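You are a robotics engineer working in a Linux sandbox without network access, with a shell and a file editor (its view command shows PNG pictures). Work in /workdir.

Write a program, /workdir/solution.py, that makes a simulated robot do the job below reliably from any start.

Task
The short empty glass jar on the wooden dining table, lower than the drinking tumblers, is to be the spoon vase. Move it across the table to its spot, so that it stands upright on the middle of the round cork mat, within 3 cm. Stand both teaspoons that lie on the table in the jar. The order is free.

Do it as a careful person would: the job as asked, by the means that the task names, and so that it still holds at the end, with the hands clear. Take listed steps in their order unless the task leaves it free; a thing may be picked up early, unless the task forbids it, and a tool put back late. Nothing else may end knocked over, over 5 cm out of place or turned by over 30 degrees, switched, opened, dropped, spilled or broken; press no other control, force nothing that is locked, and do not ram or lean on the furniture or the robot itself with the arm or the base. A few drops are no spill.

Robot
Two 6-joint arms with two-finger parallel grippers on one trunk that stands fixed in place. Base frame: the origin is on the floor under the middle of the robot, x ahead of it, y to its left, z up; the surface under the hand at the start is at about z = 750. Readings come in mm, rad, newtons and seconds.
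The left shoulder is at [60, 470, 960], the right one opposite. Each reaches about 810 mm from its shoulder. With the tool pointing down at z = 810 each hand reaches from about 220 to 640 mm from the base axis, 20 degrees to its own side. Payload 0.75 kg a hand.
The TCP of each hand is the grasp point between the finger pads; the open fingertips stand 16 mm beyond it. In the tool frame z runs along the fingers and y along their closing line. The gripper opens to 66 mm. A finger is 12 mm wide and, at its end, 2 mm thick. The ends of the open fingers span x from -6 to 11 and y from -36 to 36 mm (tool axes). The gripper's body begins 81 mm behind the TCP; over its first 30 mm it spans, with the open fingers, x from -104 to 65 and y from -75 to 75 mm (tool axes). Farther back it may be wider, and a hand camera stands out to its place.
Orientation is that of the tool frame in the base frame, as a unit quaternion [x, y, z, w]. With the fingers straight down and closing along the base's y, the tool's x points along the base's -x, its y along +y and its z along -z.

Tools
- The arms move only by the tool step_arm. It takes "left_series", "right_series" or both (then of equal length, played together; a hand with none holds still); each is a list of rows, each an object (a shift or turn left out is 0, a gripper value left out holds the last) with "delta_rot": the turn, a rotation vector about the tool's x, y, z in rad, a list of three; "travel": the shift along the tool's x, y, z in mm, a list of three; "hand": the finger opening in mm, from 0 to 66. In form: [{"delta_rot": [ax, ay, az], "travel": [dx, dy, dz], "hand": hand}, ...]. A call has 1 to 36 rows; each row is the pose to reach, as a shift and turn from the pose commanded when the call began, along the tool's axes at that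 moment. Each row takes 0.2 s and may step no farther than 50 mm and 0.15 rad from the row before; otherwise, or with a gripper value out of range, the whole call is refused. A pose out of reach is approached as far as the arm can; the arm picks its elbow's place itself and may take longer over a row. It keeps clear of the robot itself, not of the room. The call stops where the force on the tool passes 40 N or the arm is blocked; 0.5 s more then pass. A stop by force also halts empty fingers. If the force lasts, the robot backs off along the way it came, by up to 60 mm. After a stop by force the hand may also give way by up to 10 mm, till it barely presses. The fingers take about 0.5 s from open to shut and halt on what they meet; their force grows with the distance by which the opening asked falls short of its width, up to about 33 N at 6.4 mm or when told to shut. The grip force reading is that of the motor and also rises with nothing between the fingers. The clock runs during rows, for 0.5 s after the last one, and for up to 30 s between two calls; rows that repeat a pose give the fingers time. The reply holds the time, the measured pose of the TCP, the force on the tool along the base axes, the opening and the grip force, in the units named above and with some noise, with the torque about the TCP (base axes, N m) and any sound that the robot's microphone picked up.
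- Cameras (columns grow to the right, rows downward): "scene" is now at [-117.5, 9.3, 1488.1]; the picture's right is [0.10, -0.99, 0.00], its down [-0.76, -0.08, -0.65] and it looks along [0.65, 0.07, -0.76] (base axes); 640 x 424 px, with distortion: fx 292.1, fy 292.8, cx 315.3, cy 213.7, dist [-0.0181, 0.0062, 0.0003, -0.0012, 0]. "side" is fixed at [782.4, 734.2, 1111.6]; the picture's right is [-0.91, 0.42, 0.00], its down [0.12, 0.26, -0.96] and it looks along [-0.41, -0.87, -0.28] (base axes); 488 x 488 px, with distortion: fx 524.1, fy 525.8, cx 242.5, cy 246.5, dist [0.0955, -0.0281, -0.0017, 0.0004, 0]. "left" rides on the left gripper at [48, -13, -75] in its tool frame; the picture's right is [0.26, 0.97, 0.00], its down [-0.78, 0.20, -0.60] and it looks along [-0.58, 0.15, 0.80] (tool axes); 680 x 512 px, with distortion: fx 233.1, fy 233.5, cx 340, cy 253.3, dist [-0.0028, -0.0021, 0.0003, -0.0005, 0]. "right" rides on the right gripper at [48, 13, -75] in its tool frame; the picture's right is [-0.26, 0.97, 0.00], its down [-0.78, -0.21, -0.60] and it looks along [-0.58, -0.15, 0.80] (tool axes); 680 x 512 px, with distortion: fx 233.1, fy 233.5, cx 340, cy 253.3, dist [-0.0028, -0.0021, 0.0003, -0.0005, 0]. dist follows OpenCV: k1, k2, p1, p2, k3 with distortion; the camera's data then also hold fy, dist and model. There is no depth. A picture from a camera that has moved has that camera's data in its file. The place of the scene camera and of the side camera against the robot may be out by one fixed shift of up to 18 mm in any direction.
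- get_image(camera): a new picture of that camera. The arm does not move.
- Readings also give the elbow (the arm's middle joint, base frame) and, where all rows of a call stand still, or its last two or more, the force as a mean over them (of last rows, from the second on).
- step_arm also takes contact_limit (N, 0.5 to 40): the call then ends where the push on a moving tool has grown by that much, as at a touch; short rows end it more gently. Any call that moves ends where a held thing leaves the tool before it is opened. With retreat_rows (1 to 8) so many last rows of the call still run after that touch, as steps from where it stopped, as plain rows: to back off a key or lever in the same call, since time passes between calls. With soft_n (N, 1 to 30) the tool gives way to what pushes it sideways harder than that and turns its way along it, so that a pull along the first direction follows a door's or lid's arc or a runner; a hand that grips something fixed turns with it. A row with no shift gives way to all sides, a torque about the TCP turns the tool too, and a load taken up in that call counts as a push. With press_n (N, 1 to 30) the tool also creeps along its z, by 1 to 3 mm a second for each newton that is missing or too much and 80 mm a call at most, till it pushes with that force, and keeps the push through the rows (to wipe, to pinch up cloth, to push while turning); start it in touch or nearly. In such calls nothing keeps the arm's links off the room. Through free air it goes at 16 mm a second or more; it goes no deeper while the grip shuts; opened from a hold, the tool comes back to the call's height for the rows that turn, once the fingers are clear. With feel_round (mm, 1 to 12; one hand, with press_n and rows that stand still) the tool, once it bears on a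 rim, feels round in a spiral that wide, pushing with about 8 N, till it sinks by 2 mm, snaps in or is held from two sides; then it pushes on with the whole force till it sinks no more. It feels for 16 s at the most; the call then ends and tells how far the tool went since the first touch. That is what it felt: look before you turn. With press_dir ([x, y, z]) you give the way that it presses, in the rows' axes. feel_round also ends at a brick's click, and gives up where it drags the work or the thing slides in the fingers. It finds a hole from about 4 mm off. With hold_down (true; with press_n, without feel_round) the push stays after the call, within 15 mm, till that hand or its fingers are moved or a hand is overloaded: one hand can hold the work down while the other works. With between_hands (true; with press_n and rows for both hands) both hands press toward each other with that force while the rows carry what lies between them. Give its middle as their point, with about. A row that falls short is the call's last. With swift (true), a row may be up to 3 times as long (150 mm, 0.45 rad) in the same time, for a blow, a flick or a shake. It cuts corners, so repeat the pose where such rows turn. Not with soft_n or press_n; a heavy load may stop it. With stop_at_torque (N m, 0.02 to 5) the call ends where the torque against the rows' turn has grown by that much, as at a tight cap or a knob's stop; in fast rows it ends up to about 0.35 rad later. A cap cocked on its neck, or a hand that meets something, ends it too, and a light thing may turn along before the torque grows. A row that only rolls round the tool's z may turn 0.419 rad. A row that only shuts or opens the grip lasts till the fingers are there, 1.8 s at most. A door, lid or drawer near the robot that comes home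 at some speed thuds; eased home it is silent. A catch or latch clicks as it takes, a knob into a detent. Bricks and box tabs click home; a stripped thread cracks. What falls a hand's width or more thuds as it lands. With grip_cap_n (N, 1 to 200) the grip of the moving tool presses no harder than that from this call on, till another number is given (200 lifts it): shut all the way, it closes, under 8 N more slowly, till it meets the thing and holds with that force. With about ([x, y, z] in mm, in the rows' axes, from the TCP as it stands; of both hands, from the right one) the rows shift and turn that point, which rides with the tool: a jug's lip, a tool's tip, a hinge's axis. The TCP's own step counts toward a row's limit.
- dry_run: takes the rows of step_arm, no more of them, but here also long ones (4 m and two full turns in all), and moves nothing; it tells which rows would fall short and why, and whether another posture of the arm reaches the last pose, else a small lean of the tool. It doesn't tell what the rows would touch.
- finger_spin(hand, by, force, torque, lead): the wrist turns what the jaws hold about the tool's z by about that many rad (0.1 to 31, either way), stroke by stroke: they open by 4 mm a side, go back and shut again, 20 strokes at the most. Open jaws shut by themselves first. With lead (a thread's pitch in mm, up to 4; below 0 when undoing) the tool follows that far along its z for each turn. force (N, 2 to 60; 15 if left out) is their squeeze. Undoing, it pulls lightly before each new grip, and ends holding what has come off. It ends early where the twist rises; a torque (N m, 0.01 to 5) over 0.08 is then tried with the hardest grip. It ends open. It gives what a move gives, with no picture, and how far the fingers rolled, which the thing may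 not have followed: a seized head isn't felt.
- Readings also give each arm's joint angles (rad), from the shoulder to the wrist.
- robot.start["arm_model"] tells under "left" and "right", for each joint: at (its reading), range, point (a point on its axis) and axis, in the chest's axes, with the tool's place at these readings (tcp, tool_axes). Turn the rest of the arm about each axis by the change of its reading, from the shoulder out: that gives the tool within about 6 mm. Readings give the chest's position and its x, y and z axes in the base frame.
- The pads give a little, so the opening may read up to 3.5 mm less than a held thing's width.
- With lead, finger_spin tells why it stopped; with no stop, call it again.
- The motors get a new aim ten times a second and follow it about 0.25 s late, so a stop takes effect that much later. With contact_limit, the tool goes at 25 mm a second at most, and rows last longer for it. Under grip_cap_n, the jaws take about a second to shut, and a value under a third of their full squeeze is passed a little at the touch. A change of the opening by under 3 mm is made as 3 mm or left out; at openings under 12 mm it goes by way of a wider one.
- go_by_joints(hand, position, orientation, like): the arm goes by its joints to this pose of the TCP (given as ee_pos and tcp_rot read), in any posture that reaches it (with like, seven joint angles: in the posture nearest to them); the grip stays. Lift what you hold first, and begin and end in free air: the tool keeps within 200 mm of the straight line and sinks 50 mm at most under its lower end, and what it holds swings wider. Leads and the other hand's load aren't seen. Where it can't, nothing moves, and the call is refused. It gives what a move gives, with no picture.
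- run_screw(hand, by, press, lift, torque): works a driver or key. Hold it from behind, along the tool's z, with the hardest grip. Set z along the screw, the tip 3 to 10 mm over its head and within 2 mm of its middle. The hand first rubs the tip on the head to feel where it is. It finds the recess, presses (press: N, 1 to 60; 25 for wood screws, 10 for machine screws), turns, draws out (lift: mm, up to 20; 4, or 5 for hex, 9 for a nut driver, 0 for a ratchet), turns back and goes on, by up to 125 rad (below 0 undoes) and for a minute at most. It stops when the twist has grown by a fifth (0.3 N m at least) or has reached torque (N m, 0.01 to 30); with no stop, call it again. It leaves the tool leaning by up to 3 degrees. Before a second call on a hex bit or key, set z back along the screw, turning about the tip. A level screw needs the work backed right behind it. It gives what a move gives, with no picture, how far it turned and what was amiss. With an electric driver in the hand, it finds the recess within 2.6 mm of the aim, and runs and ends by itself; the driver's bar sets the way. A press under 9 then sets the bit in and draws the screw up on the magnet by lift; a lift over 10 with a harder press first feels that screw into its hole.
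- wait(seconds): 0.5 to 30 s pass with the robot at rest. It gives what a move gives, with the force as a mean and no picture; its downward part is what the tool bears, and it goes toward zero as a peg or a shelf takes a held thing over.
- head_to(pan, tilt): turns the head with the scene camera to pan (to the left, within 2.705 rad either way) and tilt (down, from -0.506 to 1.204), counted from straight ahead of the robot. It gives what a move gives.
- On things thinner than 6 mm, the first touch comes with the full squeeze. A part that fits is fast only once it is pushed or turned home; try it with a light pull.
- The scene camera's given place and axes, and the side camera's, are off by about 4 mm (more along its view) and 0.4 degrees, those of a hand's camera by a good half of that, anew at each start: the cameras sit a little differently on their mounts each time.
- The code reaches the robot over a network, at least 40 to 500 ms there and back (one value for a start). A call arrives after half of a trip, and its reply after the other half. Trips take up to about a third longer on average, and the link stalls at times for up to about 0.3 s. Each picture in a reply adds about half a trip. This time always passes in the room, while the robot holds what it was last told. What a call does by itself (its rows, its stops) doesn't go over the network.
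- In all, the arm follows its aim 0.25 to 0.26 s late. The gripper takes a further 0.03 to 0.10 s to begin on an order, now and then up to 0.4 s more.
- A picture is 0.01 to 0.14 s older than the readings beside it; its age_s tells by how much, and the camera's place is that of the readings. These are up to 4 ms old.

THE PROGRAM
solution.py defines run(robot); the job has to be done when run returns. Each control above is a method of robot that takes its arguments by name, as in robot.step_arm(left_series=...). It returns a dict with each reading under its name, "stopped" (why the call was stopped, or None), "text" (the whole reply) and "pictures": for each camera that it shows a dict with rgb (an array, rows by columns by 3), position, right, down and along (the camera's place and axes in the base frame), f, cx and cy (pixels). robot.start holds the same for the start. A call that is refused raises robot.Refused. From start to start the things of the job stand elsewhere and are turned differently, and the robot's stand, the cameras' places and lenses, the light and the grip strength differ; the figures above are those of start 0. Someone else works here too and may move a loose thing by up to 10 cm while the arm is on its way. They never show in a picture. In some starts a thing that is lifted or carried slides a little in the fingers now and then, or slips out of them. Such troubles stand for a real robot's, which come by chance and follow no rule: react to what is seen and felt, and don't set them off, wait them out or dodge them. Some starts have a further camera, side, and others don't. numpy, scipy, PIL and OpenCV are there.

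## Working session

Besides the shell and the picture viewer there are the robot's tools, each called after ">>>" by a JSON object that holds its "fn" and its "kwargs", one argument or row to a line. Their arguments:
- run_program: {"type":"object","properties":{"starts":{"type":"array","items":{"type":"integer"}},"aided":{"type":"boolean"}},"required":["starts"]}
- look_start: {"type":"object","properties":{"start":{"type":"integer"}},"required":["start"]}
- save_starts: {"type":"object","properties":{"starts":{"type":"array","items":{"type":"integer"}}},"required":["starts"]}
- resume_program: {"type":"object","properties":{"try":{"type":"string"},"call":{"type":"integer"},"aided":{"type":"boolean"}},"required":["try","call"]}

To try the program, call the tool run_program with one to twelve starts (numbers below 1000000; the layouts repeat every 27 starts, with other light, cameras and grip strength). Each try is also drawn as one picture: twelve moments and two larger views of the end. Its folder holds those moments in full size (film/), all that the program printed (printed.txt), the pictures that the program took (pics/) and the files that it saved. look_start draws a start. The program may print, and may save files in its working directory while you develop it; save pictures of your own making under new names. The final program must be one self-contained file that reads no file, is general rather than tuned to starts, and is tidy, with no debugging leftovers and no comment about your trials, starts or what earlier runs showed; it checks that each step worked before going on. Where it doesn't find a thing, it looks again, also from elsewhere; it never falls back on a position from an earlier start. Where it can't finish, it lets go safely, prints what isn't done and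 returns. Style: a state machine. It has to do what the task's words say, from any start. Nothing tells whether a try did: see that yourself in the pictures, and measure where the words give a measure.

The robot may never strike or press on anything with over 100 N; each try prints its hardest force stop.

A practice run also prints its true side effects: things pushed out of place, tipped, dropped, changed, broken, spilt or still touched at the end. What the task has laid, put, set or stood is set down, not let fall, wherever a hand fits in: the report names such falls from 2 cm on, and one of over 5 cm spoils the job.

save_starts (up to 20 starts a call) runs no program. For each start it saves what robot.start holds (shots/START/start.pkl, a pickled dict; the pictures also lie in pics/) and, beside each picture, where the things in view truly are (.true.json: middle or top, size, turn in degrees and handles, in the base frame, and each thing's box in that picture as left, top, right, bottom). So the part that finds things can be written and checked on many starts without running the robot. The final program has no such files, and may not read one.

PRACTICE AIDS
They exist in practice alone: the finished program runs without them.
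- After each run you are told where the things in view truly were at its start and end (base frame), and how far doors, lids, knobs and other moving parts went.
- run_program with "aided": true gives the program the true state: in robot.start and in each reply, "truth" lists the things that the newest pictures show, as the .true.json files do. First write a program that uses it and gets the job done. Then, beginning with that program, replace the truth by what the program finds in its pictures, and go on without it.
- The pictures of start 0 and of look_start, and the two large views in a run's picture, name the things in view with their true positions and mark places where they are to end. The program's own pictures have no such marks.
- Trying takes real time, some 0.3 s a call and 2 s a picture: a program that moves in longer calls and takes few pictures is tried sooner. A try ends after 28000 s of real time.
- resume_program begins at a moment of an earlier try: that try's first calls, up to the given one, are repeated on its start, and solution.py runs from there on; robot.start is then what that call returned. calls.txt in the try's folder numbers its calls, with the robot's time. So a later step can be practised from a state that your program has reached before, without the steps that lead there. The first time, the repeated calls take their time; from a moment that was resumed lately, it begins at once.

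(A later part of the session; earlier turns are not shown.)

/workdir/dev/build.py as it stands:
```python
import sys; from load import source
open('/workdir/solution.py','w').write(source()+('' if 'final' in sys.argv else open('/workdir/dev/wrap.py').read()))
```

View /workdir/runs/025_start140/film.png

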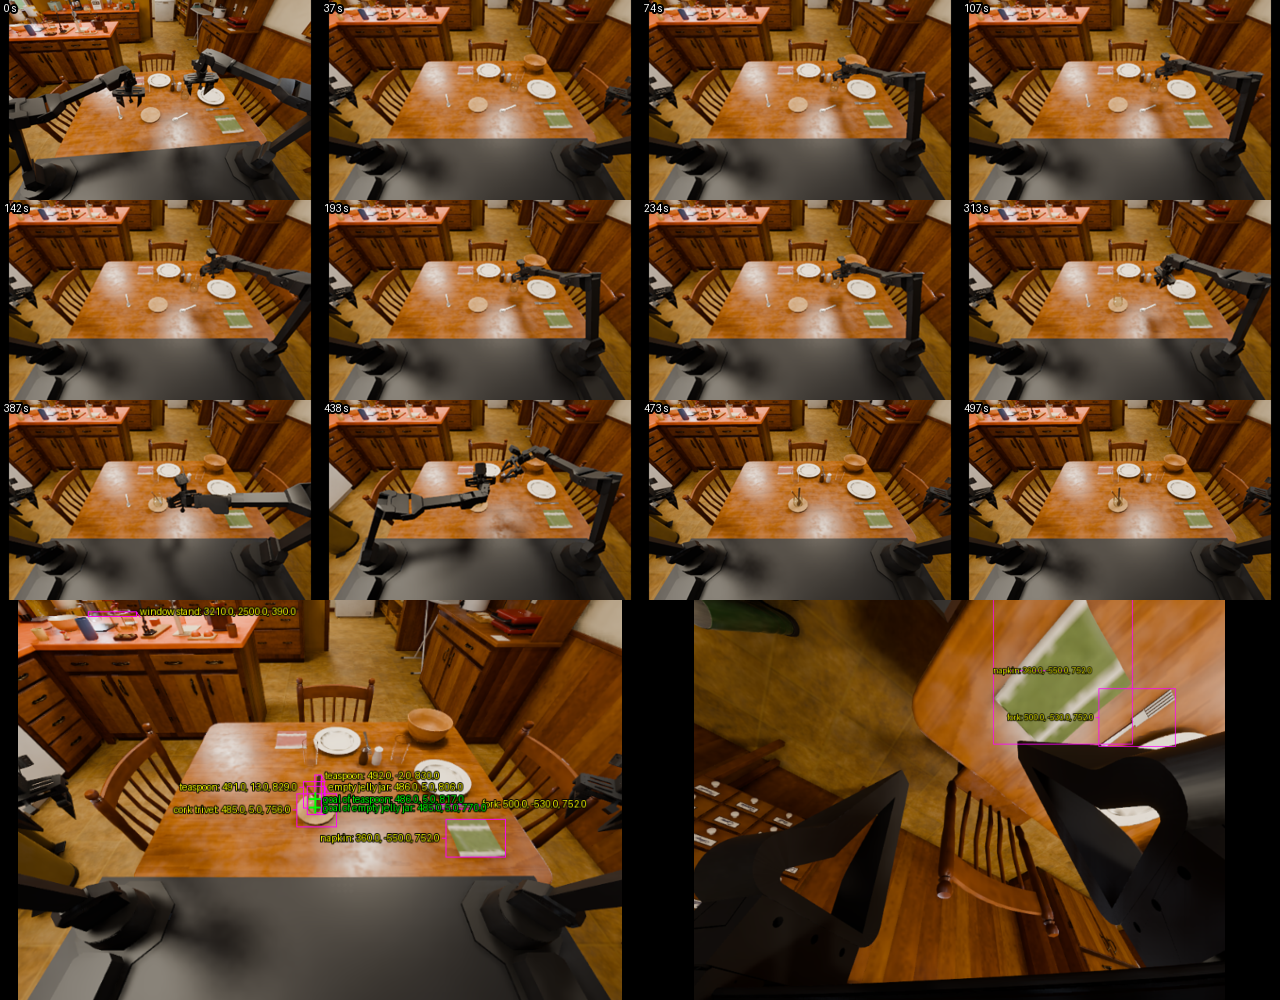

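View /workdir/runs/025_start135/film.png

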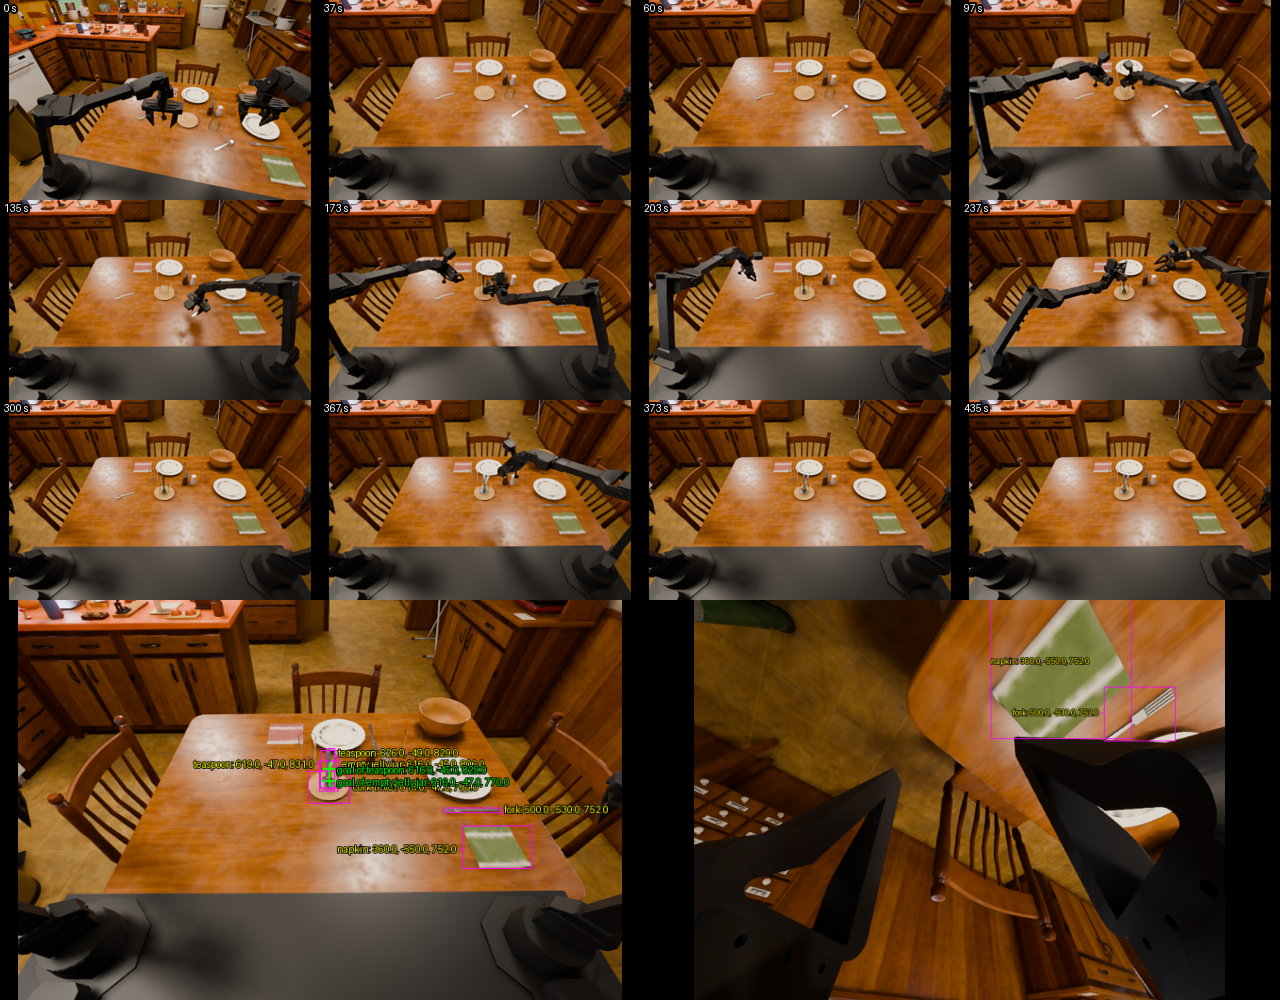

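```bash
cd /workdir && cp solution.py final_v2.py && ls runs/025_start140 && sed -n '20,190p' runs/025_start140/calls.txt | cut -c1-150; cat src/d_arm.py; grep -n "HOLD" src/*.py
```

```text
calls.txt
film
film.png
pics
printed.txt
solution.py
20 61.5 s step_arm
21 61.5 s get_image
22 67.6 s step_arm
23 68.8 s step_arm
24 68.9 s get_image
25 70.4 s step_arm
26 72.3 s step_arm
27 72.4 s get_image
28 74.2 s step_arm
29 74.3 s get_image
30 75.5 s step_arm
31 75.6 s get_image
32 77.0 s step_arm
33 78.4 s step_arm
34 79.3 s step_arm
35 80.4 s step_arm
36 81.8 s step_arm
37 84.3 s step_arm
38 85.9 s wait
39 87.3 s step_arm
40 88.7 s step_arm
41 90.5 s step_arm
42 95.3 s step_arm
43 95.4 s get_image
44 101.3 s step_arm
45 102.5 s step_arm
46 102.6 s get_image
47 104.9 s step_arm
48 106.7 s step_arm
49 106.8 s get_image
50 108.6 s step_arm
51 108.7 s get_image
52 109.9 s step_arm
53 110.9 s step_arm
54 111.9 s step_arm
55 112.9 s step_arm
56 113.0 s get_image
57 114.6 s step_arm
58 115.6 s step_arm
59 117.1 s step_arm
60 118.3 s step_arm
61 119.7 s step_arm
62 121.5 s step_arm
63 123.5 s step_arm
64 125.1 s wait
65 126.5 s step_arm
66 127.9 s step_arm
67 129.7 s step_arm
68 134.5 s step_arm
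69 134.6 s get_image
70 140.6 s step_arm
71 141.9 s step_arm
72 142.0 s get_image
73 144.3 s step_arm
74 146.2 s step_arm
75 146.2 s get_image
76 148.0 s step_arm
77 149.1 s step_arm
78 149.1 s get_image
79 150.3 s step_arm
80 151.5 s step_arm
81 152.5 s step_arm
82 153.5 s step_arm
83 153.6 s get_image
84 155.3 s step_arm
85 156.6 s step_arm
86 157.6 s step_arm
87 159.0 s step_arm
88 160.4 s step_arm
89 162.4 s step_arm
90 164.0 s wait
91 165.4 s step_arm
92 166.8 s step_arm
93 168.6 s step_arm
94 173.4 s step_arm
95 173.5 s get_image
96 179.6 s step_arm
97 180.8 s step_arm
98 180.9 s get_image
99 183.2 s step_arm
100 184.9 s step_arm
101 185.1 s get_image
102 186.8 s step_arm
103 186.9 s get_image
104 188.1 s step_arm
105 189.1 s step_arm
106 190.1 s step_arm
107 190.2 s get_image
108 191.8 s step_arm
109 192.8 s step_arm
110 193.8 s step_arm
111 195.2 s step_arm
112 196.2 s step_arm
113 197.4 s step_arm
114 198.6 s step_arm
115 200.2 s wait
116 201.4 s step_arm
117 202.8 s step_arm
118 204.6 s step_arm
119 209.4 s step_arm
120 209.5 s get_image
121 215.8 s step_arm
122 217.0 s step_arm
123 217.1 s get_image
124 219.4 s step_arm
125 221.2 s step_arm
126 221.3 s get_image
127 223.1 s step_arm
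128 223.2 s get_image
129 224.4 s step_arm
130 224.5 s get_image
131 226.1 s step_arm
132 227.1 s step_arm
133 228.5 s step_arm
134 229.9 s step_arm
135 231.3 s step_arm
136 232.7 s step_arm
137 234.3 s step_arm
138 235.3 s step_arm
139 236.5 s step_arm
140 237.5 s step_arm
141 241.9 s step_arm
142 243.2 s step_arm
143 247.6 s step_arm
144 252.8 s step_arm
145 252.9 s get_image
146 254.0 s step_arm
147 255.1 s step_arm
148 256.1 s step_arm
149 257.1 s step_arm
150 258.2 s step_arm
151 259.2 s step_arm
152 260.2 s step_arm
153 261.2 s step_arm
154 262.2 s step_arm
155 263.4 s step_arm
156 264.8 s step_arm
157 266.2 s step_arm
158 268.1 s step_arm
159 268.1 s get_image
160 273.7 s step_arm
161 280.4 s step_arm
162 280.5 s get_image
163 288.3 s step_arm
164 289.5 s step_arm
165 289.7 s get_image
166 291.8 s step_arm
167 294.4 s step_arm
168 294.5 s get_image
169 296.0 s step_arm
170 296.1 s get_image
171 297.5 s step_arm
172 298.5 s step_arm
173 299.5 s step_arm
174 300.5 s step_arm
175 301.6 s step_arm
176 302.6 s step_arm
177 304.0 s step_arm
178 306.1 s step_arm
179 307.6 s wait
180 309.1 s step_arm
181 310.5 s step_arm
182 312.5 s step_arm
183 317.1 s step_arm
184 317.2 s get_image
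185 324.7 s step_arm
186 326.1 s step_arm
187 326.2 s get_image
188 328.3 s step_arm
189 330.9 s step_arm
190 331.0 s get_image


# --------------------------------------------------------------------------------- arms

JOINT_ERRORS = np.array([0.7, 0.7, 0.7, 2.0, 2.0, 2.0]) * DEG
PLAY = spread(1.5, 0.35)  # what the joints' errors leave unexplained; it changes with posture
FULL_OPENING = 66.0

# Friction keeps a joint's reading off its aim, by at least this much as it rises or falls.
RISING_LAG = np.array([-2.5, 5.0, 1.0, -8.0, -3.5, -4.0]) / 1000
FALLING_LAG = np.array([3.0, 8.0, 12.0, 4.5, 5.5, 4.0]) / 1000
SAG_PER_REACH = np.array([0.0, 0.07, 0.0, 0.0, 0.0, 0.0]) / 1000

# Balls (x, y, z, radius) that cover a finger, with y from its pad, and the rest of the hand.
FINGER_BALLS = np.array([(4, 1, 11, 5), (4, 5, -3, 9), (4, 10, -20, 15), (2, 15, -48, 26)], float)
BODY_BALLS = np.array([(x, y, -98, 22) for x in (-18, 18) for y in (-57, -19, 19, 57)]
                      + [(-76, y, -120, 32) for y in (-10, 10)]
                      + [(48, y, -84, 22) for y in (-10, 10)]
                      + [(-10, 0, -140, 45), (0, 0, -200, 42)], float)
SPOON_BALLS = np.array([(x, 0, 3, 8) for x in range(-64, 30, 22)]
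                       + [(45, 0, 3, 15), (62, 0, 3, 11)], float)
NO_LOAD = np.zeros((0, 4))


class Setback(Exception):
    """A step has not worked."""


class Arm:
    """Moves one hand to true poses, in spite of the joints' errors and friction."""

    def __init__(self, side, robot, belief, on_reply):
        self.side, self.robot, self.belief, self.on_reply = side, robot, belief, on_reply
        self.chain = Chain(side)
        self.q = self.aim = self.opening = None
        self.asked = FULL_OPENING
        self.load = NO_LOAD
        self.trail = []  # the postures that the arm has come by since its fingers last moved
        belief.reset(side + " joints", JOINT_ERRORS)
        belief.reset(side + " play", PLAY)
        belief.reset(side + " camera", spread(2.2, 0.3))

    def read(self, reply):
        q = np.delete(reply[self.side + "_joint angles"], 2)
        if self.q is None:
            self.aim = q
        else:
            self.belief.fade(self.side + " play", np.exp(-0.6 * np.linalg.norm(q - self.q)), PLAY)
        self.q, self.opening = q, max(reply[self.side + "_grip_width"], 0.0)

    def unknowns(self):
        return {self.side + " joints", self.side + " play"}

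    def tool(self, belief=None, q=None):
        belief = belief or self.belief
        pose = self.chain.forward((self.q if q is None else q) + belief[self.side + " joints"])
        return nudged(pose, belief[self.side + " play"])

    def postures(self, pose):
        """The joint readings at which the tool truly has this pose."""
        found = self.chain.inverse(nudged(pose, -self.belief[self.side + " play"]))
        errors = self.belief[self.side + " joints"]
        return [(q - errors + np.pi) % (2 * np.pi) - np.pi for q in found]

    def courses(self, poses):
        """The ways through these poses that keep off the joints' ends, as (strain, postures).

        A straight wrist is hard to steer, and a straight elbow makes friction read as force.
        """
        for course in map(np.array, zip(*map(self.postures, poses))):
            margin = min((course - JOINT_LOW).min(), (JOINT_HIGH - course).min())
            wrist = np.abs(course[:, 4]).min()
            jump = np.abs(np.diff(course, axis=0)).max(initial=0)
            if margin > 0.07 and wrist > 0.2 and jump < 1.5:
                stretch = max(65 * DEG - course[:, 2].min(), 0) / (12 * DEG)
                twist = np.abs(course[:, 3]).max() / (90 * DEG)
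                yield 0.1 / margin + 0.15 / wrist**2 + stretch**2 + twist**4, course

    def room(self, q, obstacles, opening, load=NO_LOAD):
        """The least distance of the arm and a load from upright cylinders (x, y, radius, top)."""
        finger = FINGER_BALLS + (0, opening / 2, 0, 0)
        balls = np.vstack([finger, finger * (1, -1, 1, 1), load, BODY_BALLS])
        tool = self.tool(q=q)
        centres = carry(tool, balls[:, :3])
        centres = np.vstack([centres, np.linspace(centres[-1], self.chain.elbow(q), 5)])
        radii = np.r_[balls[:, 3], np.full(5, 45.0)]
        x, y, radius, top = np.array(obstacles, float).reshape(-1, 4).T[..., None]
        beside = np.hypot(centres[:, 0] - x, centres[:, 1] - y) - radius
        above = centres[:, 2] - top
        off_the_rim = np.minimum(beside, above) > 0
        away = np.where(off_the_rim, np.hypot(beside, above), np.maximum(beside, above))
        return float((away - radii).min(initial=1e3))

    def lag_for(self, lag, start, goal):
        """The lag that the joints will have at goal, coming from start with this lag."""
        falling = FALLING_LAG + SAG_PER_REACH * gap(self.chain.forward(goal) @ (0, 0, -150, 1),
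                                                    self.chain.shoulder)
        lag = np.where(goal > start + 0.001, np.minimum(lag, RISING_LAG), lag)
        return np.where(goal < start - 0.001, np.maximum(lag, falling), lag)

    def call(self, control, **arguments):
        """False if the force reading has ended the call early."""
        try:
            reply = getattr(self.robot, control)(**arguments)
        except self.robot.Refused as refusal:
            raise Setback(f"the {self.side} arm refused a move: {refusal}") from refusal
        self.on_reply(reply)
        if reply["stopped"]:
            self.aim = self.q
            if "force" not in reply["stopped"]:
                raise Setback(f"the {self.side} arm {reply['stopped']}")
        if "would meet" in reply["text"]:
            self.aim = self.q
            raise Setback(f"the {self.side} arm comes too close to the robot itself")
        return not reply["stopped"]

    def aim_at(self, aim):
        """Gives the joints an aim outright; all other moves only add to the last one."""
        pose = self.chain.forward(aim)
        if self.call("go_by_joints", hand=self.side, position=pose[:3, 3].tolist(),
                     orientation=Rotation.from_matrix(pose[:3, :3]).as_quat().tolist(),
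                     like=np.insert(aim, 2, 0.0).tolist()):
            self.aim = aim

    def follow(self, way):
        """Goes through the postures that way() gives, and on from where a force stops it."""
        if not self.trail or np.abs(self.q - self.trail[-1]).max() > 0.04:
            self.trail.append(self.q)
        if not any(self.play(way()) for _ in range(3)):
            raise Setback(f"the {self.side} arm is held up")
        if np.abs(self.q - self.aim).max() > 0.15:
            self.aim_at(self.aim)

    def play(self, postures):
        """Sends aims that lead the postures by as much as the joints will lag."""
        q, lag, aims = self.q, self.q - self.aim, []
        for posture in postures:
            lag = self.lag_for(lag, q, posture)
            q = np.where(np.abs(posture - q) > 0.001, posture, q)
            aims.append(q - lag)
        return self.send(aims)

    def send(self, aims):
        poses = [self.chain.forward(self.aim)]
        for aim in aims:
            poses += between(poses[-1], self.chain.forward(aim), 48.0, 0.14)
        for first in range(0, len(poses) - 1, 35):
            rows = [{"travel": row[:3, 3].tolist(),
                     "delta_rot": rotation_vector(row[:3, :3]).tolist()}
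                    for row in invert(poses[first]) @ np.array(poses[first + 1:first + 36])]
            if not self.call("step_arm", **{self.side + "_series": rows + rows[-1:]}):
                return False
        self.aim = aims[-1]
        return True

    def swing(self, goal):
        """Goes to a posture with all joints turning evenly, and eases in and out."""
        def way():
            poses = [self.chain.forward(q) for q in np.linspace(self.q, goal, 11)]
            steps = np.abs([difference(b, a) for a, b in zip(poses, poses[1:])])
            count = 3 + int(12 * max(np.linalg.norm(steps[:, :3], axis=1).max() / 45,
                                     np.linalg.norm(steps[:, 3:], axis=1).max() / 0.13,
                                     np.abs(goal - self.q).max() / 1.3))
            speeds = np.minimum(np.minimum(np.arange(1, count + 1), np.arange(count, 0, -1)), 3)
            return self.q + np.outer(np.cumsum(speeds) / speeds.sum(), goal - self.q)

        self.follow(way)

    def move(self, goal, step=15.0):
        """Goes to a pose on a straight line, step mm to a row."""
        def way():
            course = [self.q]
            for pose in between(self.tool(), goal, step, 0.08):
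                postures = self.postures(pose)
                if not postures:
                    raise Setback(f"the {self.side} arm cannot reach that far")
                course.append(min(postures, key=lambda q: np.abs(q - course[-1]).max()))
            return course[1:]

        self.follow(way)

    def withdraw(self, shift):
        """Shifts the hand, and draws it towards the shoulder as far as its reach demands."""
        pose = self.tool()
        inward = level(heading(self.chain.shoulder - pose[:3, 3]))
        goals = [shifted(pose, shift + back * inward) for back in range(0, 200, 10)]
        in_reach = (goal for goal in goals if any(q[2] > 30 * DEG for q in self.postures(goal)))
        self.move(next(in_reach, pose))

    def miss(self, goal):
        return goal[:3, 3] - self.tool()[:3, 3]

    def settle(self, goal, tolerance, step=15.0):
        for _ in range(4):
            self.move(goal, step=step)
            if np.linalg.norm(self.miss(goal)) < tolerance:
                return

    def touch_down(self, goal, beyond):
        """Lowers the hand to goal, and at most beyond mm farther, until it is lightly borne."""
        free_lag = self.q - self.aim
        for _ in range(20):
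            height = self.tool()[2, 3]
            if height < goal[2, 3] - beyond:
                break
            self.move(shifted(goal, (height - 4 - goal[2, 3]) * UP))
            if self.tool()[2, 3] > height - 1.2 and height < goal[2, 3] + beyond:
                self.send([0.3 * self.aim + 0.7 * (self.q - free_lag)])
                return True
        return False

    def grip(self, opening):
        rows = {self.side + "_series": [{"hand": opening}] * 3}
        self.asked, self.trail = opening, []
        if not any(self.call("step_arm", **rows) for _ in range(3)):
            raise Setback(f"the {self.side} fingers are held up")

    def blocked(self):
        """Whether something between the fingers keeps them wider than they were asked to be."""
        return self.opening > max(self.asked + 1.0, 5.0)
src/e_plans.py:9:LIGHT_HOLD, FIRM_HOLD = 53.0, 49.0  # openings asked for on the jar's neck, which is 56 wide
src/f_job.py:517:        opening = LIGHT_HOLD if shape is JAR else FIRM_HOLD
```

```bash
cd /workdir && ls runs/025_start140/pics | grep png | tr '\n' ' '; ls runs/025_start140/film; cat src/e_plans.py
```

```text
000_left.png 000_right.png 000_scene.png 000_side.png 008_scene.png 011_left.png 013_left.png 016_left.png 021_right.png 023_right.png 026_right.png 029_scene.png 033_right.png 036_right.png 039_right.png 041_right.png 056_scene.png 060_right.png 064_right.png 066_right.png 072_right.png 088_scene.png 092_right.png 095_right.png 098_right.png 104_right.png 118_scene.png 121_right.png 125_right.png 127_right.png 131_right.png 146_scene.png 149_right.png 153_right.png 155_right.png 157_right.png 174_left.png 189_left.png 193_scene.png 196_right.png 199_right.png 202_right.png 217_scene.png 220_right.png 223_right.png 225_right.png 239_left.png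 241_left.png 242_scene.png 246_left.png 247_scene.png 257_left.png 260_right.png 262_scene.png 263_scene.png 266_left.png 269_left.png 273_left.png 287_right.png 290_right.png 291_scene.png 301_left.png 306_scene.png 309_left.png 311_right.png 313_scene.png 314_scene.png 00_0s.png
01_37s.png
02_74s.png
03_107s.png
04_142s.png
05_193s.png
06_234s.png
07_313s.png
08_387s.png
09_438s.png
10_473s.png
11_497s.png


# -------------------------------------------------------------------------------- plans

CAMERA, SIGHT = np.array([48.0, 0, -75]), np.array([-0.12, 0, 0.99])  # the view past the fingers
TIP, TIP_HALF = np.array([4.2, 0, 16]), 4.9  # the middle and half the length of a fingertip's edge
NECK_FOOT = 74.5  # the fingers keep above the jar's shoulder
CARRY_HEIGHT, RIGHTING_HEIGHT = 30.0, 16.0
LIGHT_HOLD, FIRM_HOLD = 53.0, 49.0  # openings asked for on the jar's neck, which is 56 wide
SPOON_OPENING, RELEASE_OPENING = 40.0, 26.0
SPOON_TIP = np.array([SPOON_HALF, 0, 3.5])
# The way of a spoon's tip into the jar: (past the jar's axis, above its foot). It ends on the
# near side of the floor, which leaves room for another spoon to lean across the middle.
WAY_IN = ((-50, JAR_HEIGHT + 100), (-8, JAR_HEIGHT + 28), (-10, 58), (-17, JAR_FLOOR + 4))

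Plan = collections.namedtuple("Plan", "cost arm settings start")


def outlook(target, axes, distance):
    """The tool's pose, with these axes, from which its camera sees target at this distance."""
    return make_pose(target - axes @ (CAMERA + distance * SIGHT), axes)


def backed(pose, back, up):
    """The pose drawn back along the fingers, though never downwards, and raised."""
    x, y, z = -back * pose[:3, 2]
    return shifted(pose, (x, y, max(z, 0) + up))


def neck_grip(tilt, roll=0.0, azimuth=0.0):
    """The tool's pose for holding the jar by its neck, in a frame at the jar's foot."""
    axes = tool_axes(azimuth, tilt) @ about_z(roll)
    height = NECK_FOOT + TIP_HALF * np.sin(tilt) + 14 * max(-np.cos(tilt), 0)
    tip = height * UP + 8 * np.sin(tilt) * level(azimuth)
    return make_pose(tip - axes @ TIP, axes)


def righting(lying, foot, turn):
    """The jar's frames on its way from lying to standing at foot, turned by so much."""
    frames = []
    for share in np.linspace(0, 1, 6):
        rise = share * np.pi / 2
        axes = about_z(heading(lying[:, 0]) + share * turn) @ about_y(np.pi / 2 - rise)
        height = RIGHTING_HEIGHT + JAR_RADIUS * np.cos(rise) + JAR_HEIGHT / 2 * np.sin(rise)
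        middle = (1 - share) * lying[:3, 3] + share * foot + height * UP
        frames.append(make_pose(middle - JAR_HEIGHT / 2 * axes[:, 2], axes))
    return [lying @ FALLEN_JAR.foot, *frames, shifted(frames[-1], -RIGHTING_HEIGHT * UP)]


def handle_grip(spoon, hold, lean, roll, skew=0.0):
    """The tool's pose for pinching a lying spoon at x = hold, leaning towards its bowl.

    With no roll the camera is on the bowl's side, with half a turn on the other.
    """
    axes = tool_axes(heading(spoon[:, 0]) + np.pi + skew, -lean) @ about_z(roll)
    tip = carry(spoon, (hold, 0, 0)) + TIP_HALF * abs(np.sin(lean)) * UP
    return make_pose(tip - axes @ TIP, axes)


def way_in(jar, in_hand, azimuth, incline):
    """The tool's poses for standing the spoon in the jar, its handle leaning off the hand."""
    axes = tool_axes(azimuth, np.pi / 2 - incline) * (1, -1, -1)
    return [make_pose(jar + past * level(azimuth) + height * UP - axes @ SPOON_TIP, axes)
            @ invert(in_hand) for past, height in WAY_IN]


def jar_route(start, goal, obstacles):
    """Places along a short way that keeps the jar clear, with one bend at the most."""
    x, y, radius, _ = np.array(obstacles, float).reshape(-1, 4).T[..., None]

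    def cost(bend):
        way = np.vstack([np.linspace(start, bend, 20), np.linspace(bend, goal, 21)[1:]])
        room = np.hypot(way[:, 0] - x, way[:, 1] - y) - radius - JAR_RADIUS
        crowding = np.maximum(35 - room, 0).max(1, initial=0) ** 2 + np.maximum(15 - room, 0).sum(1)
        first, second = gap(start, bend), gap(bend, goal)
        return first + second + 0.3 * abs(first - second) + crowding.sum()

    bends = grid(around((start + goal) / 2, 240), 20, bare_table).reshape(-1, 3)
    return [start, min(bends, key=cost), goal]


def best_plan(options, poses, obstacles, opening, sequel=lambda arm, *settings: 0.0):
    """The cheapest of the options (cost, arm, settings) whose poses are in reach and have room.

    sequel gives the cost of what has to follow an option.
    """
    best = Plan(np.inf, None, None, None)
    for cost, arm, settings in sorted(options, key=lambda option: option[0]):
        if cost >= best.cost:
            break
        for strain, course in arm.courses(poses(arm, *settings)):
            total = cost + strain + 0.1 * np.abs(course[0] - arm.q).sum()
            if total < best.cost:
                room = min(arm.room(q, obstacles[arm], opening) for q in course)
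                total += (max(30 - room, 0) / 8) ** 2 if room > -4 else np.inf
            if total < best.cost:
                total += sequel(arm, *settings)
            if total < best.cost:
                best = Plan(total, arm, settings, course[0])
    return best
```

```bash
cd /workdir && python3 - <<'E'
import cv2,numpy as np
d='runs/025_start140/pics/'
def im(n,crop=None,s=(452,340)):
    a=cv2.imread(d+n+'.png')
    if crop: x,y,w,h=crop; a=a[y:y+h,x:x+w]
    a=cv2.resize(a,s,interpolation=cv2.INTER_CUBIC); cv2.putText(a,n,(4,16),0,.6,(0,255,255),2); return a
c=(280,100,200,150)
L=[im('029_scene',c),im('041_right'),im('056_scene',c),im('189_left'),im('193_scene',c),im('196_right'),im('202_right'),im('217_scene',c),im('220_right')]
cv2.imwrite('v/a.jpg',np.vstack([np.hstack(L[i:i+3]) for i in (0,3,6)]),[1,90])
E
```

```text
(no output)
```

View /workdir/v/a.jpg

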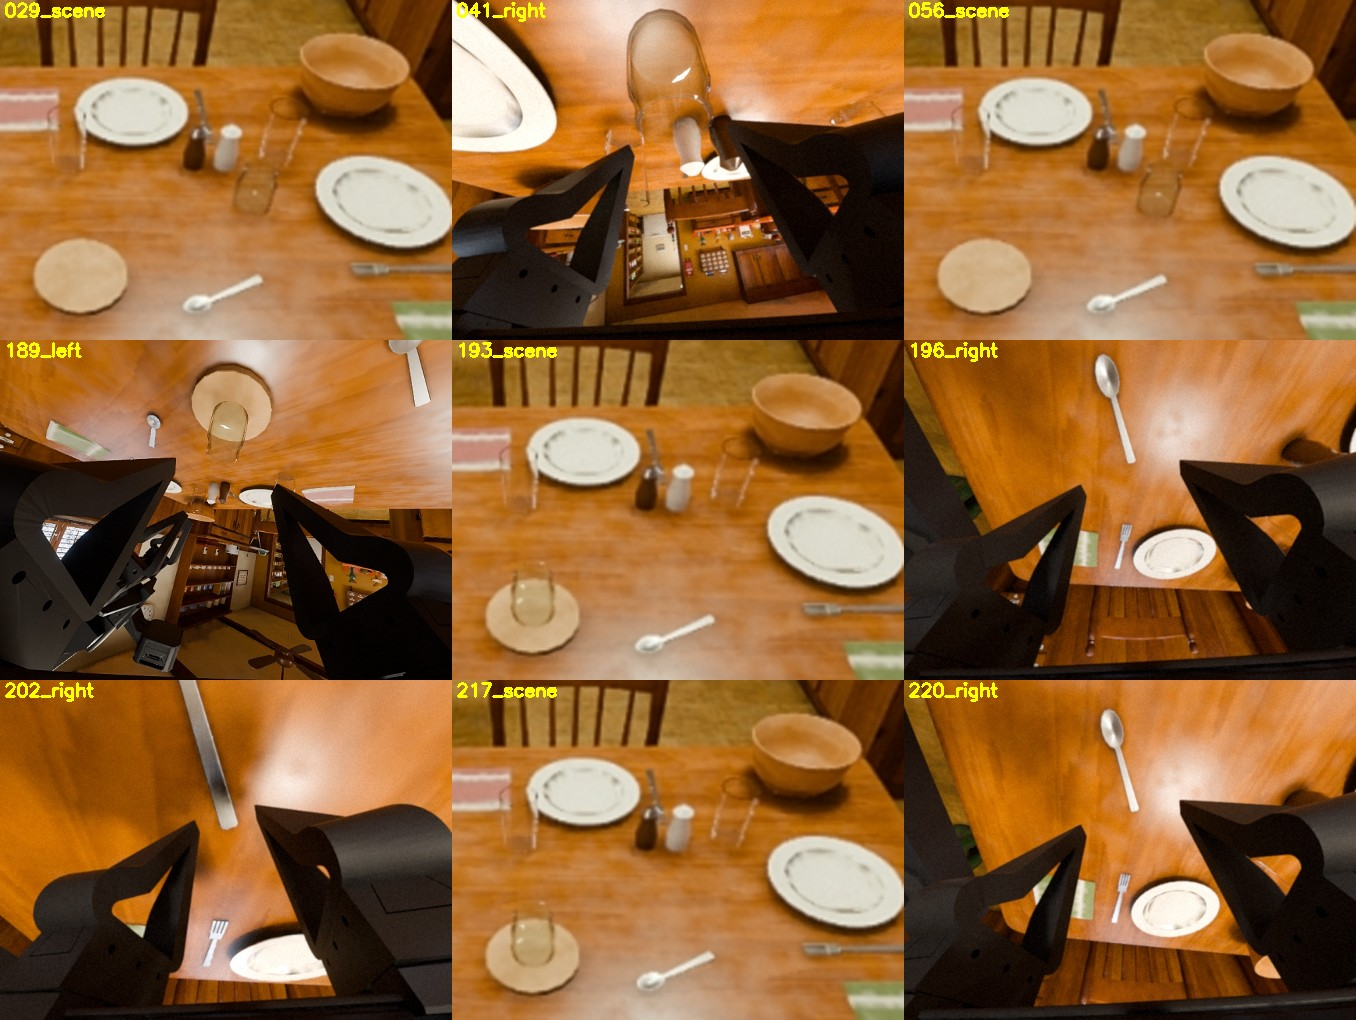

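```bash
cd /workdir && python3 dev/build.py && for f in runs/02[0134]_*/log.txt; do grep -E -A3 'grip (left|right) 53' $f | grep -E 'grip|STOPPED|move' | awk -v f=$(basename $(dirname $f)) '{ if ($3=="grip") printf "\n%s w%s F%s", f, $6, $8; else if ($3=="STOPPED") printf " SLIP"; else printf " %s", $NF }'; done; echo
```

```text
020_start61 w56.3 F14.6 w56.3 w56.3
020_start64 w56.5 F18.2 w56.5 SLIP
020_start64 w56.5 F18.5 w56.5 SLIP
020_start64 w56.0 F18.7 w56.0 w56.0
020_start69 w56.7 F16.5 w56.7 w56.7
020_start70 w56.3 F17.5 w56.3 w56.3
020_start71 w56.4 F17.6 w56.4 w56.4
020_start72 w56.1 F16.8 w56.1 w55.4
020_start75 w56.1 F16.2 w56.1 w56.1
020_start76 w55.7 F13.6 SLIP
020_start76 w55.4 F13.8 w55.4 SLIP
020_start77 w56.1 F15.9 w56.1 w56.1
020_start78 w56.3 F12.6 w56.3 w56.3
020_start79 w56.4 F16.8 w56.4 w56.4
020_start80 w55.9 F15.4 w55.9 w55.9
021_start34 w56.6 F16.5 w56.4 w56.4
021_start35 w56.8 F10.7 SLIP
021_start35 w56.8 F10.5 w56.8 w56.8
021_start37 w56.3 F18.4 w56.3 w56.3
021_start38 w56.7 F16.1 w56.7 w56.7
021_start44 w56.4 F16.5 w56.4 w56.4
021_start51 w55.7 F16.6 w55.7 w55.7
021_start52 w56.4 F16.9 w56.4 w56.4
021_start76 w55.9 F13.5 w55.9 w55.9
023_start109 w56.2 F20.7 w56.2 w56.2
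023_start115 w56.2 F20.2 w56.2 w56.2
023_start119 w56.1 F9.2 SLIP
023_start119 w55.7 F9.0 w55.7 w55.7
024_start119 w56.1 F9.8 w56.1 w56.1
024_start119 w56.1 F9.5 w56.1 w56.1
024_start120 w56.6 F18.9 w56.6 w56.6
024_start121 w56.6 F17.8 w56.6 w56.6
024_start122 w55.6 F13.5 w55.6 w55.6
024_start123 w56.8 F14.8 w56.8 w56.8
024_start124 w55.6 F8.6 w55.6 w55.6
024_start125 w56.4 F16.4 w56.4 w56.4
024_start125 w56.8 F16.9 w56.4 w56.4
024_start125 w56.8 F20.1 w56.8 w56.8
024_start126 w56.2 F20.2 w56.2 w56.2
024_start127 w56.4 F16.5 w56.4 w56.4
024_start128 w55.6 F9.6 w55.6 w55.6
024_start129 w56.2 F13.2 SLIP
024_start129 w56.9 F19.8 w56.9 w56.9
024_start130 w55.7 F12.6 w55.7 w55.7
```

>>> {"fn": "run_program", "kwargs": {
  "starts": [140],
  "aided": true
}}

```text
start 140: the program ran to its end; ended at 354 s after 170 calls; force stops 0; side effects: none; picture: runs/026_start140/film.png
truly, at the start (base frame, mm): empty jelly jar middle [651.0, -299.0, 794.0], turned -141.0 degrees; cork trivet middle [485.0, 5.0, 756.0], turned -109.0 degrees; teaspoon middle [531.0, 247.0, 753.0], turned -161.0 degrees; window stand middle [3210.0, 2500.0, 390.0], turned 0.0 degrees; teaspoon middle [449.0, -218.0, 753.0], turned 116.0 degrees
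truly, at the end (base frame, mm): empty jelly jar middle [486.0, 8.0, 806.0], turned -109.0 degrees; cork trivet middle [485.0, 5.0, 756.0], turned -109.0 degrees; teaspoon middle [494.0, 5.0, 828.0], turned 169.0 degrees; window stand middle [3210.0, 2500.0, 390.0], turned 0.0 degrees; teaspoon middle [494.0, 16.0, 829.0], turned -108.0 degrees; napkin middle [360.0, -550.0, 752.0], its own corners [[436.0, -627.0, 751.0], [437.0, -620.0, 752.0], [431.0, -622.0, 753.0], [430.0, -623.0, 754.0]], 26% lying open; fork middle [500.0, -530.0, 752.0], turned 90.0 degrees
Setback: the left arm stopped in row 7 (left hand): the held thing left the tool; the commanded pose is now the measured one.
The jar is on the mat, and both teaspoons stand in it.
```

```bash
cd /workdir && grep -vE '^ *[0-9.]+ #[0-9]+   search' runs/026_start140/log.txt | awk '/STATE approach_jar/{p=1} /STATE seek_spoon/{p=0} p' | cut -c1-170 | head -70; python3 dev/build.py final && cmp solution.py final_v2.py && echo same_as_final_v2
```

```text
  61.5 #21 STATE approach_jar
  61.5 #21   plan the jar right cost 1.0 [31, 0, 17, 48] [15 16 92  5 42 -3]
  67.6 #22     swing right [ 569.1 -322.3  963.7] dq [ -9   3  -1   5   1 -10] w65.9
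  68.8 #23     grip right 66.0 65.9 F 0.0
  68.8 #24   track right jar True q0.97 v1.00  at [ 648.8 -297.1  794. ] err [-2.2  1.9  0. ] 
  68.8 #24   plan the jar right cost 0.7 [31, 0, 16, 48] [14 17 90  5 42 -3]
  68.8 #24 STATE grip_jar
  70.5 #25     grip right 66.0 65.9 F 0.1
  72.3 #26     move r [ 616 -306  923] miss [ 0.6 -1.1  1. ] rot0.2 lag [-5  7 12  2  8 -6] w65.9
  72.3 #27   track right jar True q0.91 v1.00  at [ 649.7 -297.1  794. ] err [-1.3  1.9  0. ] 
  74.1 #28     move r [ 637 -301  879] miss [-0.4  0.4  0.1] rot0.3 lag [ 2  9  5 -5 18  0] w65.9
  74.1 #29   track right jar True q0.91 v1.00  at [ 650.5 -297.   794.1] err [-0.5  2.   0.1] 
  75.4 #30     move r [ 644 -300  868] miss [-2.5  0.6  0.9] rot0.4 lag [ 0 11  7  9 11 -6] w65.9
  76.4 #31     move r [ 641 -299  868] miss [ 0.1 -0.6  1.9] rot0.5 lag [ 2 49  0 -8 -4  9] w65.9
  76.4 #32   track right jar True q0.91 v1.00  at [ 650.4 -297.   794.1] err [-0.6  2.   0.1] 
  77.9 #33     move r [ 643 -298  855] miss [ 1.6 -0.9  2.1] rot0.2 lag [ 4  5 19 -3  1  7] w65.9
  78.9 #34     move r [ 645 -299  856] miss [0.3 0.1 1.8] rot0.2 lag [ 6  7 22 -2 -8  5] w65.9
  80.3 #35     move r [ 651 -297  844] miss [-1.4  0.1 -1.4] rot0.1 lag [ 5  7 12 -8 13  6] w65.9
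  81.7 #36     grip right 53.0 55.7 F 13.2
  81.7 #36 STATE carry_jar
  83.1 #37     move r [ 647 -298  864] miss [1.6 0.4 9.3] rot1.2 lag [-2 63  7  2  6 -5] w55.7
  84.2 #38     move r [ 649 -296  877] miss [-0.3 -1.  -4. ] rot0.7 lag [-2 56  2 -3  4  0] w55.7
  88.6 #39     move r [ 564 -147  871] miss [1.6 1.5 2.1] rot0.8 lag [-2  6 16  0  3 -2] w55.7
  93.0 #40     move r [481   5 869] miss [1.6 0.6 3.9] rot0.8 lag [-2 11 14 -2  5  1] w55.7
  93.0 #40 STATE set_jar
  93.0 #40   plan a place to look from left cost 1.2 [-48, 40] [ 46   2 113   4  24   1]
  98.4 #41     swing left [378.2 118.8 980.6] dq [ 3  0 -8 14  7 -2] w65.9
  98.4 #42   track left mat True q0.97 v1.00  at [484.    6.4 755.9] err [-1.   1.4 -0.1] 
  99.7 #43     move r [482   5 867] miss [1.2 1.4 6.3] rot0.5 lag [-2 52 12  3 -1 -7] w55.7
 100.7 #44     move r [481   4 868] miss [2.2 1.7 4.5] rot0.9 lag [-2 54 18 -6  2 -1] w55.7
 101.7 #45     move r [482   5 860] miss [1.7 1.  4.7] rot1.0 lag [ 0 13 -2 -2 18  8] w55.7
 102.7 #46     move r [486   9 859] miss [-2.  -2.9 -3.6] rot0.7 lag [  2   8 -16  -1  18   2] w55.7
 103.9 #47   touch True [-1.8 -2.7 -3.8]
 105.3 #48     grip right 66.0 65.6 F 0.0
 106.8 #49     move r [477   0 888] miss [ 0.3 -0.1  2. ] rot0.4 lag [-1 52 -3 -1  2  0] w65.6
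 108.6 #50     move r [459 -19 958] miss [2.  1.2 0.3] rot0.4 lag [-1 48  2  1  2  1] w65.6
 108.6 #51   track left jar True q0.65 v1.00  at [485.4   8.7 806. ] err [-0.6 -0.3  0. ] 
 108.6 #51 STATE survey
 114.2 #52     swing left [ 248.9  661.9 1004.9] dq [ -3 -13  -5  -8   2  -3] w65.9
 120.9 #53     swing right [ 250.  -660.2 1006.4] dq [  3 -19  -2  -5   0  -2] w65.6
 120.9 #54   track scene mat True q1.00 v1.00  at [483.9   6.3 755.9] err [-1.1  1.3 -0.1] 
 120.9 #54   track scene jar True q0.88 v1.00  at [485.1   8.7 806.1] err [-0.9 -0.3  0.1] 
 120.9 #54   bystanders [(758, -265, 24), (759, -204, 24), (754, -356, 35)] true [[765.0, -270.0], [765.0, -210.0]]
same_as_final_v2
```

```bash
cd /workdir && sed -n 60,226p solution.py; grep -nE '#' solution.py | grep -viE '^[0-9]+:# -' | cut -c1-150; grep -n "print(" solution.py
```

```text
def carry(pose, points):
    """Points given in the pose's own frame, in the frame that the pose is given in."""
    return np.asarray(points, float) @ pose[:3, :3].T + pose[:3, 3]


def shifted(pose, shift):
    return make_pose(pose[:3, 3] + shift, pose[:3, :3])


def nudged(pose, change):
    """The pose shifted by change[:3] and turned in its place by change[3:]."""
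    return make_pose(pose[:3, 3] + change[:3], rotation(change[3:]) @ pose[:3, :3])


def difference(goal, pose):
    """The change that nudges pose onto goal."""
    return np.r_[goal[:3, 3] - pose[:3, 3], rotation_vector(goal[:3, :3] @ pose[:3, :3].T)]


def between(start, goal, mm, rad):
    """Poses from start (left out) to goal, in steps of at most this size."""
    change = difference(goal, start)
    count = 1 + int(max(np.linalg.norm(change[:3]) / mm, np.linalg.norm(change[3:]) / rad))
    return [nudged(start, change * k / count) for k in range(1, count + 1)]


def heading(vector):
    return np.arctan2(vector[1], vector[0])


def level(angle):
    return np.array([np.cos(angle), np.sin(angle), 0.0])


def gap(a, b):
    """The distance between two places as seen from above."""
    return float(np.hypot(a[0] - b[0], a[1] - b[1]))


def tool_axes(azimuth, tilt):
    """The fingers point along the azimuth, tilt away from straight down, camera below."""
    return about_z(azimuth) @ about_y(np.pi - tilt)


def degrees(first, last, step):
    return np.arange(first, last + 1, step) * DEG


def spread(mm, deg):
    """Standard deviations of a shift and a turn, as six numbers."""
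    return np.r_[np.broadcast_to(mm, 3), np.broadcast_to(deg, 3) * DEG]


# --------------------------------------------------------------------------- kinematics

UPPER_ARM, ELBOW_SET, FOREARM, HAND = np.hypot(300, 59.5), np.arctan2(59.5, 300), 300.0, 199.7
JOINT_LOW = np.array([-3.054, -1.815, 0.3, -3.054, -1.832, -3.054])
JOINT_HIGH = np.array([3.054, 1.221, 3.106, 3.054, 2.199, 3.054])


class Chain:
    """One arm's six joints: base yaw, shoulder, elbow, forearm roll, wrist pitch, roll."""

    def __init__(self, side):
        self.sign = 1 if side == "right" else -1
        self.shoulder = np.array([60.0, -470.0 * self.sign, 960.0])

    def elbow(self, q):
        slope = q[1] + ELBOW_SET
        return self.shoulder + UPPER_ARM * (np.sin(slope) * level(self.sign * q[0])
                                            + np.cos(slope) * UP)

    def forward(self, q):
        forearm = about_z(self.sign * q[0]) @ about_y(q[1] + q[2])
        axes = forearm @ about_z(self.sign * q[3]) @ about_y(q[4]) @ about_z(self.sign * q[5])
        return make_pose(self.elbow(q) + FOREARM * forearm[:, 2] + HAND * axes[:, 2], axes)

    def inverse(self, pose):
        """The elbow-up postures that reach the pose, whatever the joints' ranges."""
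        wrist = pose[:3, 3] - HAND * pose[:3, 2] - self.shoulder
        reach = np.linalg.norm(wrist)
        if not 50 < reach < UPPER_ARM + FOREARM - 0.1:
            return []
        at_shoulder = np.arccos((UPPER_ARM**2 + reach**2 - FOREARM**2) / (2 * UPPER_ARM * reach))
        at_wrist = np.arccos((FOREARM**2 + reach**2 - UPPER_ARM**2) / (2 * FOREARM * reach))
        slope = np.arccos(wrist[2] / reach)
        upper, lower = slope - at_shoulder - ELBOW_SET, slope + at_wrist
        m = (about_z(heading(wrist)) @ about_y(lower)).T @ pose[:3, :3]
        return [np.array([self.sign * heading(wrist), upper, lower - upper,
                          self.sign * heading(flip * m[:2, 2]),
                          flip * np.arccos(np.clip(m[2, 2], -1, 1)),
                          self.sign * np.arctan2(flip * m[2, 1], -flip * m[2, 0])])
                for flip in (1, -1)]


# ------------------------------------------------------------------------------- belief

class Belief:
    """A joint Gaussian over named blocks of unknowns."""

    def __init__(self):
        self.slots = {}
        self.mean = np.zeros(0)
        self.cov = np.zeros((0, 0))

    def __getitem__(self, name):
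        return self.mean[self.slots[name]]

    def reset(self, name, sigmas):
        if name not in self.slots:
            self.slots[name] = len(self.mean) + np.arange(len(sigmas))
            self.mean = np.pad(self.mean, (0, len(sigmas)))
            self.cov = np.pad(self.cov, (0, len(sigmas)))
        self.fade(name, 0.0, sigmas)

    def fade(self, name, kept, sigmas):
        """Keeps a share of what is known about a block; the rest is drawn anew."""
        slot = self.slots[name]
        self.mean[slot] *= kept
        self.cov[slot] *= kept
        self.cov[:, slot] *= kept
        self.cov[slot, slot] += (1 - kept**2) * np.square(sigmas)

    def at(self, mean):
        other = copy.copy(self)
        other.mean = mean
        return other

    def released(self, name, value, sigmas):
        """A copy in which all that is known of a block is that it lies near value."""
        other = copy.deepcopy(self)
        other.reset(name, sigmas)
        other.mean[other.slots[name]] = value
        return other

    def adopt(self, other):
        self.mean, self.cov = other.mean, other.cov

    def updated(self, errors, names, sigmas, guess=None, robust=True):
        """Iterated Kalman update towards errors(belief) = 0, which depend on these blocks.

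        Gives the new belief, how surprising the errors were, and the sigmas that were used.
        """
        x = self.mean if guess is None else guess
        used = sigmas
        for _ in range(3):
            error = errors(self.at(x))
            slope = np.zeros((len(error), len(x)))
            for i in np.concatenate([self.slots[name] for name in names]):
                step = np.zeros(len(x))
                step[i] = 1e-4
                slope[:, i] = (errors(self.at(x + step)) - error) / 1e-4
            innovation = slope @ (x - self.mean) - error
            for _ in range(3 if robust else 1):
                weight = np.linalg.inv(slope @ self.cov @ slope.T + np.diag(used**2))
                gain = self.cov @ slope.T @ weight
                if robust:
                    left = innovation - slope @ gain @ innovation
                    used = sigmas * np.sqrt(1 + (2 * left / sigmas) ** 2)
            x = self.mean + gain @ innovation
        result = self.at(x)
        cov = self.cov - gain @ slope @ self.cov
        result.cov = (cov + cov.T) / 2
        return result, float(innovation @ weight @ innovation), used


21:JAR_PROFILE = ((30.0, 0.0), (33.3, 4.5), (33.3, 59.0), (28.0, 73.0), (28.0, 88.0))  # radius, z
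23:SPOON_HALF = 72.0  # a spoon's x runs from its handle's end at -72 to its bowl's tip at 72
265:    END_WIDTH, NECK_WIDTH, NECK_X, BOWL_WIDTH = 7.7, 3.6, 28.0, 14.7  # half widths
308:        lowest = np.pi * (eye[:, 2:] < 0)  # where the outline crosses the foot's rim
710:PLAY = spread(1.5, 0.35)  # what the joints' errors leave unexplained; it changes with posture
713:# Friction keeps a joint's reading off its aim, by at least this much as it rises or falls.
718:# Balls (x, y, z, radius) that cover a finger, with y from its pad, and the rest of the hand.
742:        self.trail = []  # the postures that the arm has come by since its fingers last moved
929:CAMERA, SIGHT = np.array([48.0, 0, -75]), np.array([-0.12, 0, 0.99])  # the view past the fingers
930:TIP, TIP_HALF = np.array([4.2, 0, 16]), 4.9  # the middle and half the length of a fingertip's edge
931:NECK_FOOT = 74.5  # the fingers keep above the jar's shoulder
933:LIGHT_HOLD, FIRM_HOLD = 53.0, 49.0  # openings asked for on the jar's neck, which is 56 wide
936:# The way of a spoon's tip into the jar: (past the jar's axis, above its foot). It ends on the
937:# near side of the floor, which leaves room for another spoon to lean across the middle.
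1029:PLATFORM = (-19830.0, 0.0, 20000.0, 850.0)  # the robot's own, up to x = 170
1035:CLEAR_FIND = 0.62  # the score from which on a find is surely the thing
1050:        self.bystanders = []  # upright cylinders: x, y, radius, top
1051:        self.handles = []  # points along each spoon that stands in the jar, from the jar's foot
1052:        self.doubted = []  # (shape, place) where a closer look showed no such thing
1054:        self.shaken = False  # whether a setback came since a hand last saw the jar standing
1056:        self.offered = self.stood = 0  # how often a spoon was brought to the jar, and let go in it
1098:    # ---- seeing
1160:                # Too faint to measure, but plainly there: from afar, unmoved is good enough.
1168:            # Seen along its axis, the fallen jar has a tumbler's outline.
1268:    # ---- planning
1387:    # ---- moving
1471:    # ---- states
1067:                print(f"Setback: {setback}.")
1082:            print("Not done: " + "; ".join(undone) + ".")
1084:            print("The jar is on the mat. Both teaspoons were stood in it and none lies on the "
1087:            print("The jar is on the mat, and both teaspoons stand in it.")
```

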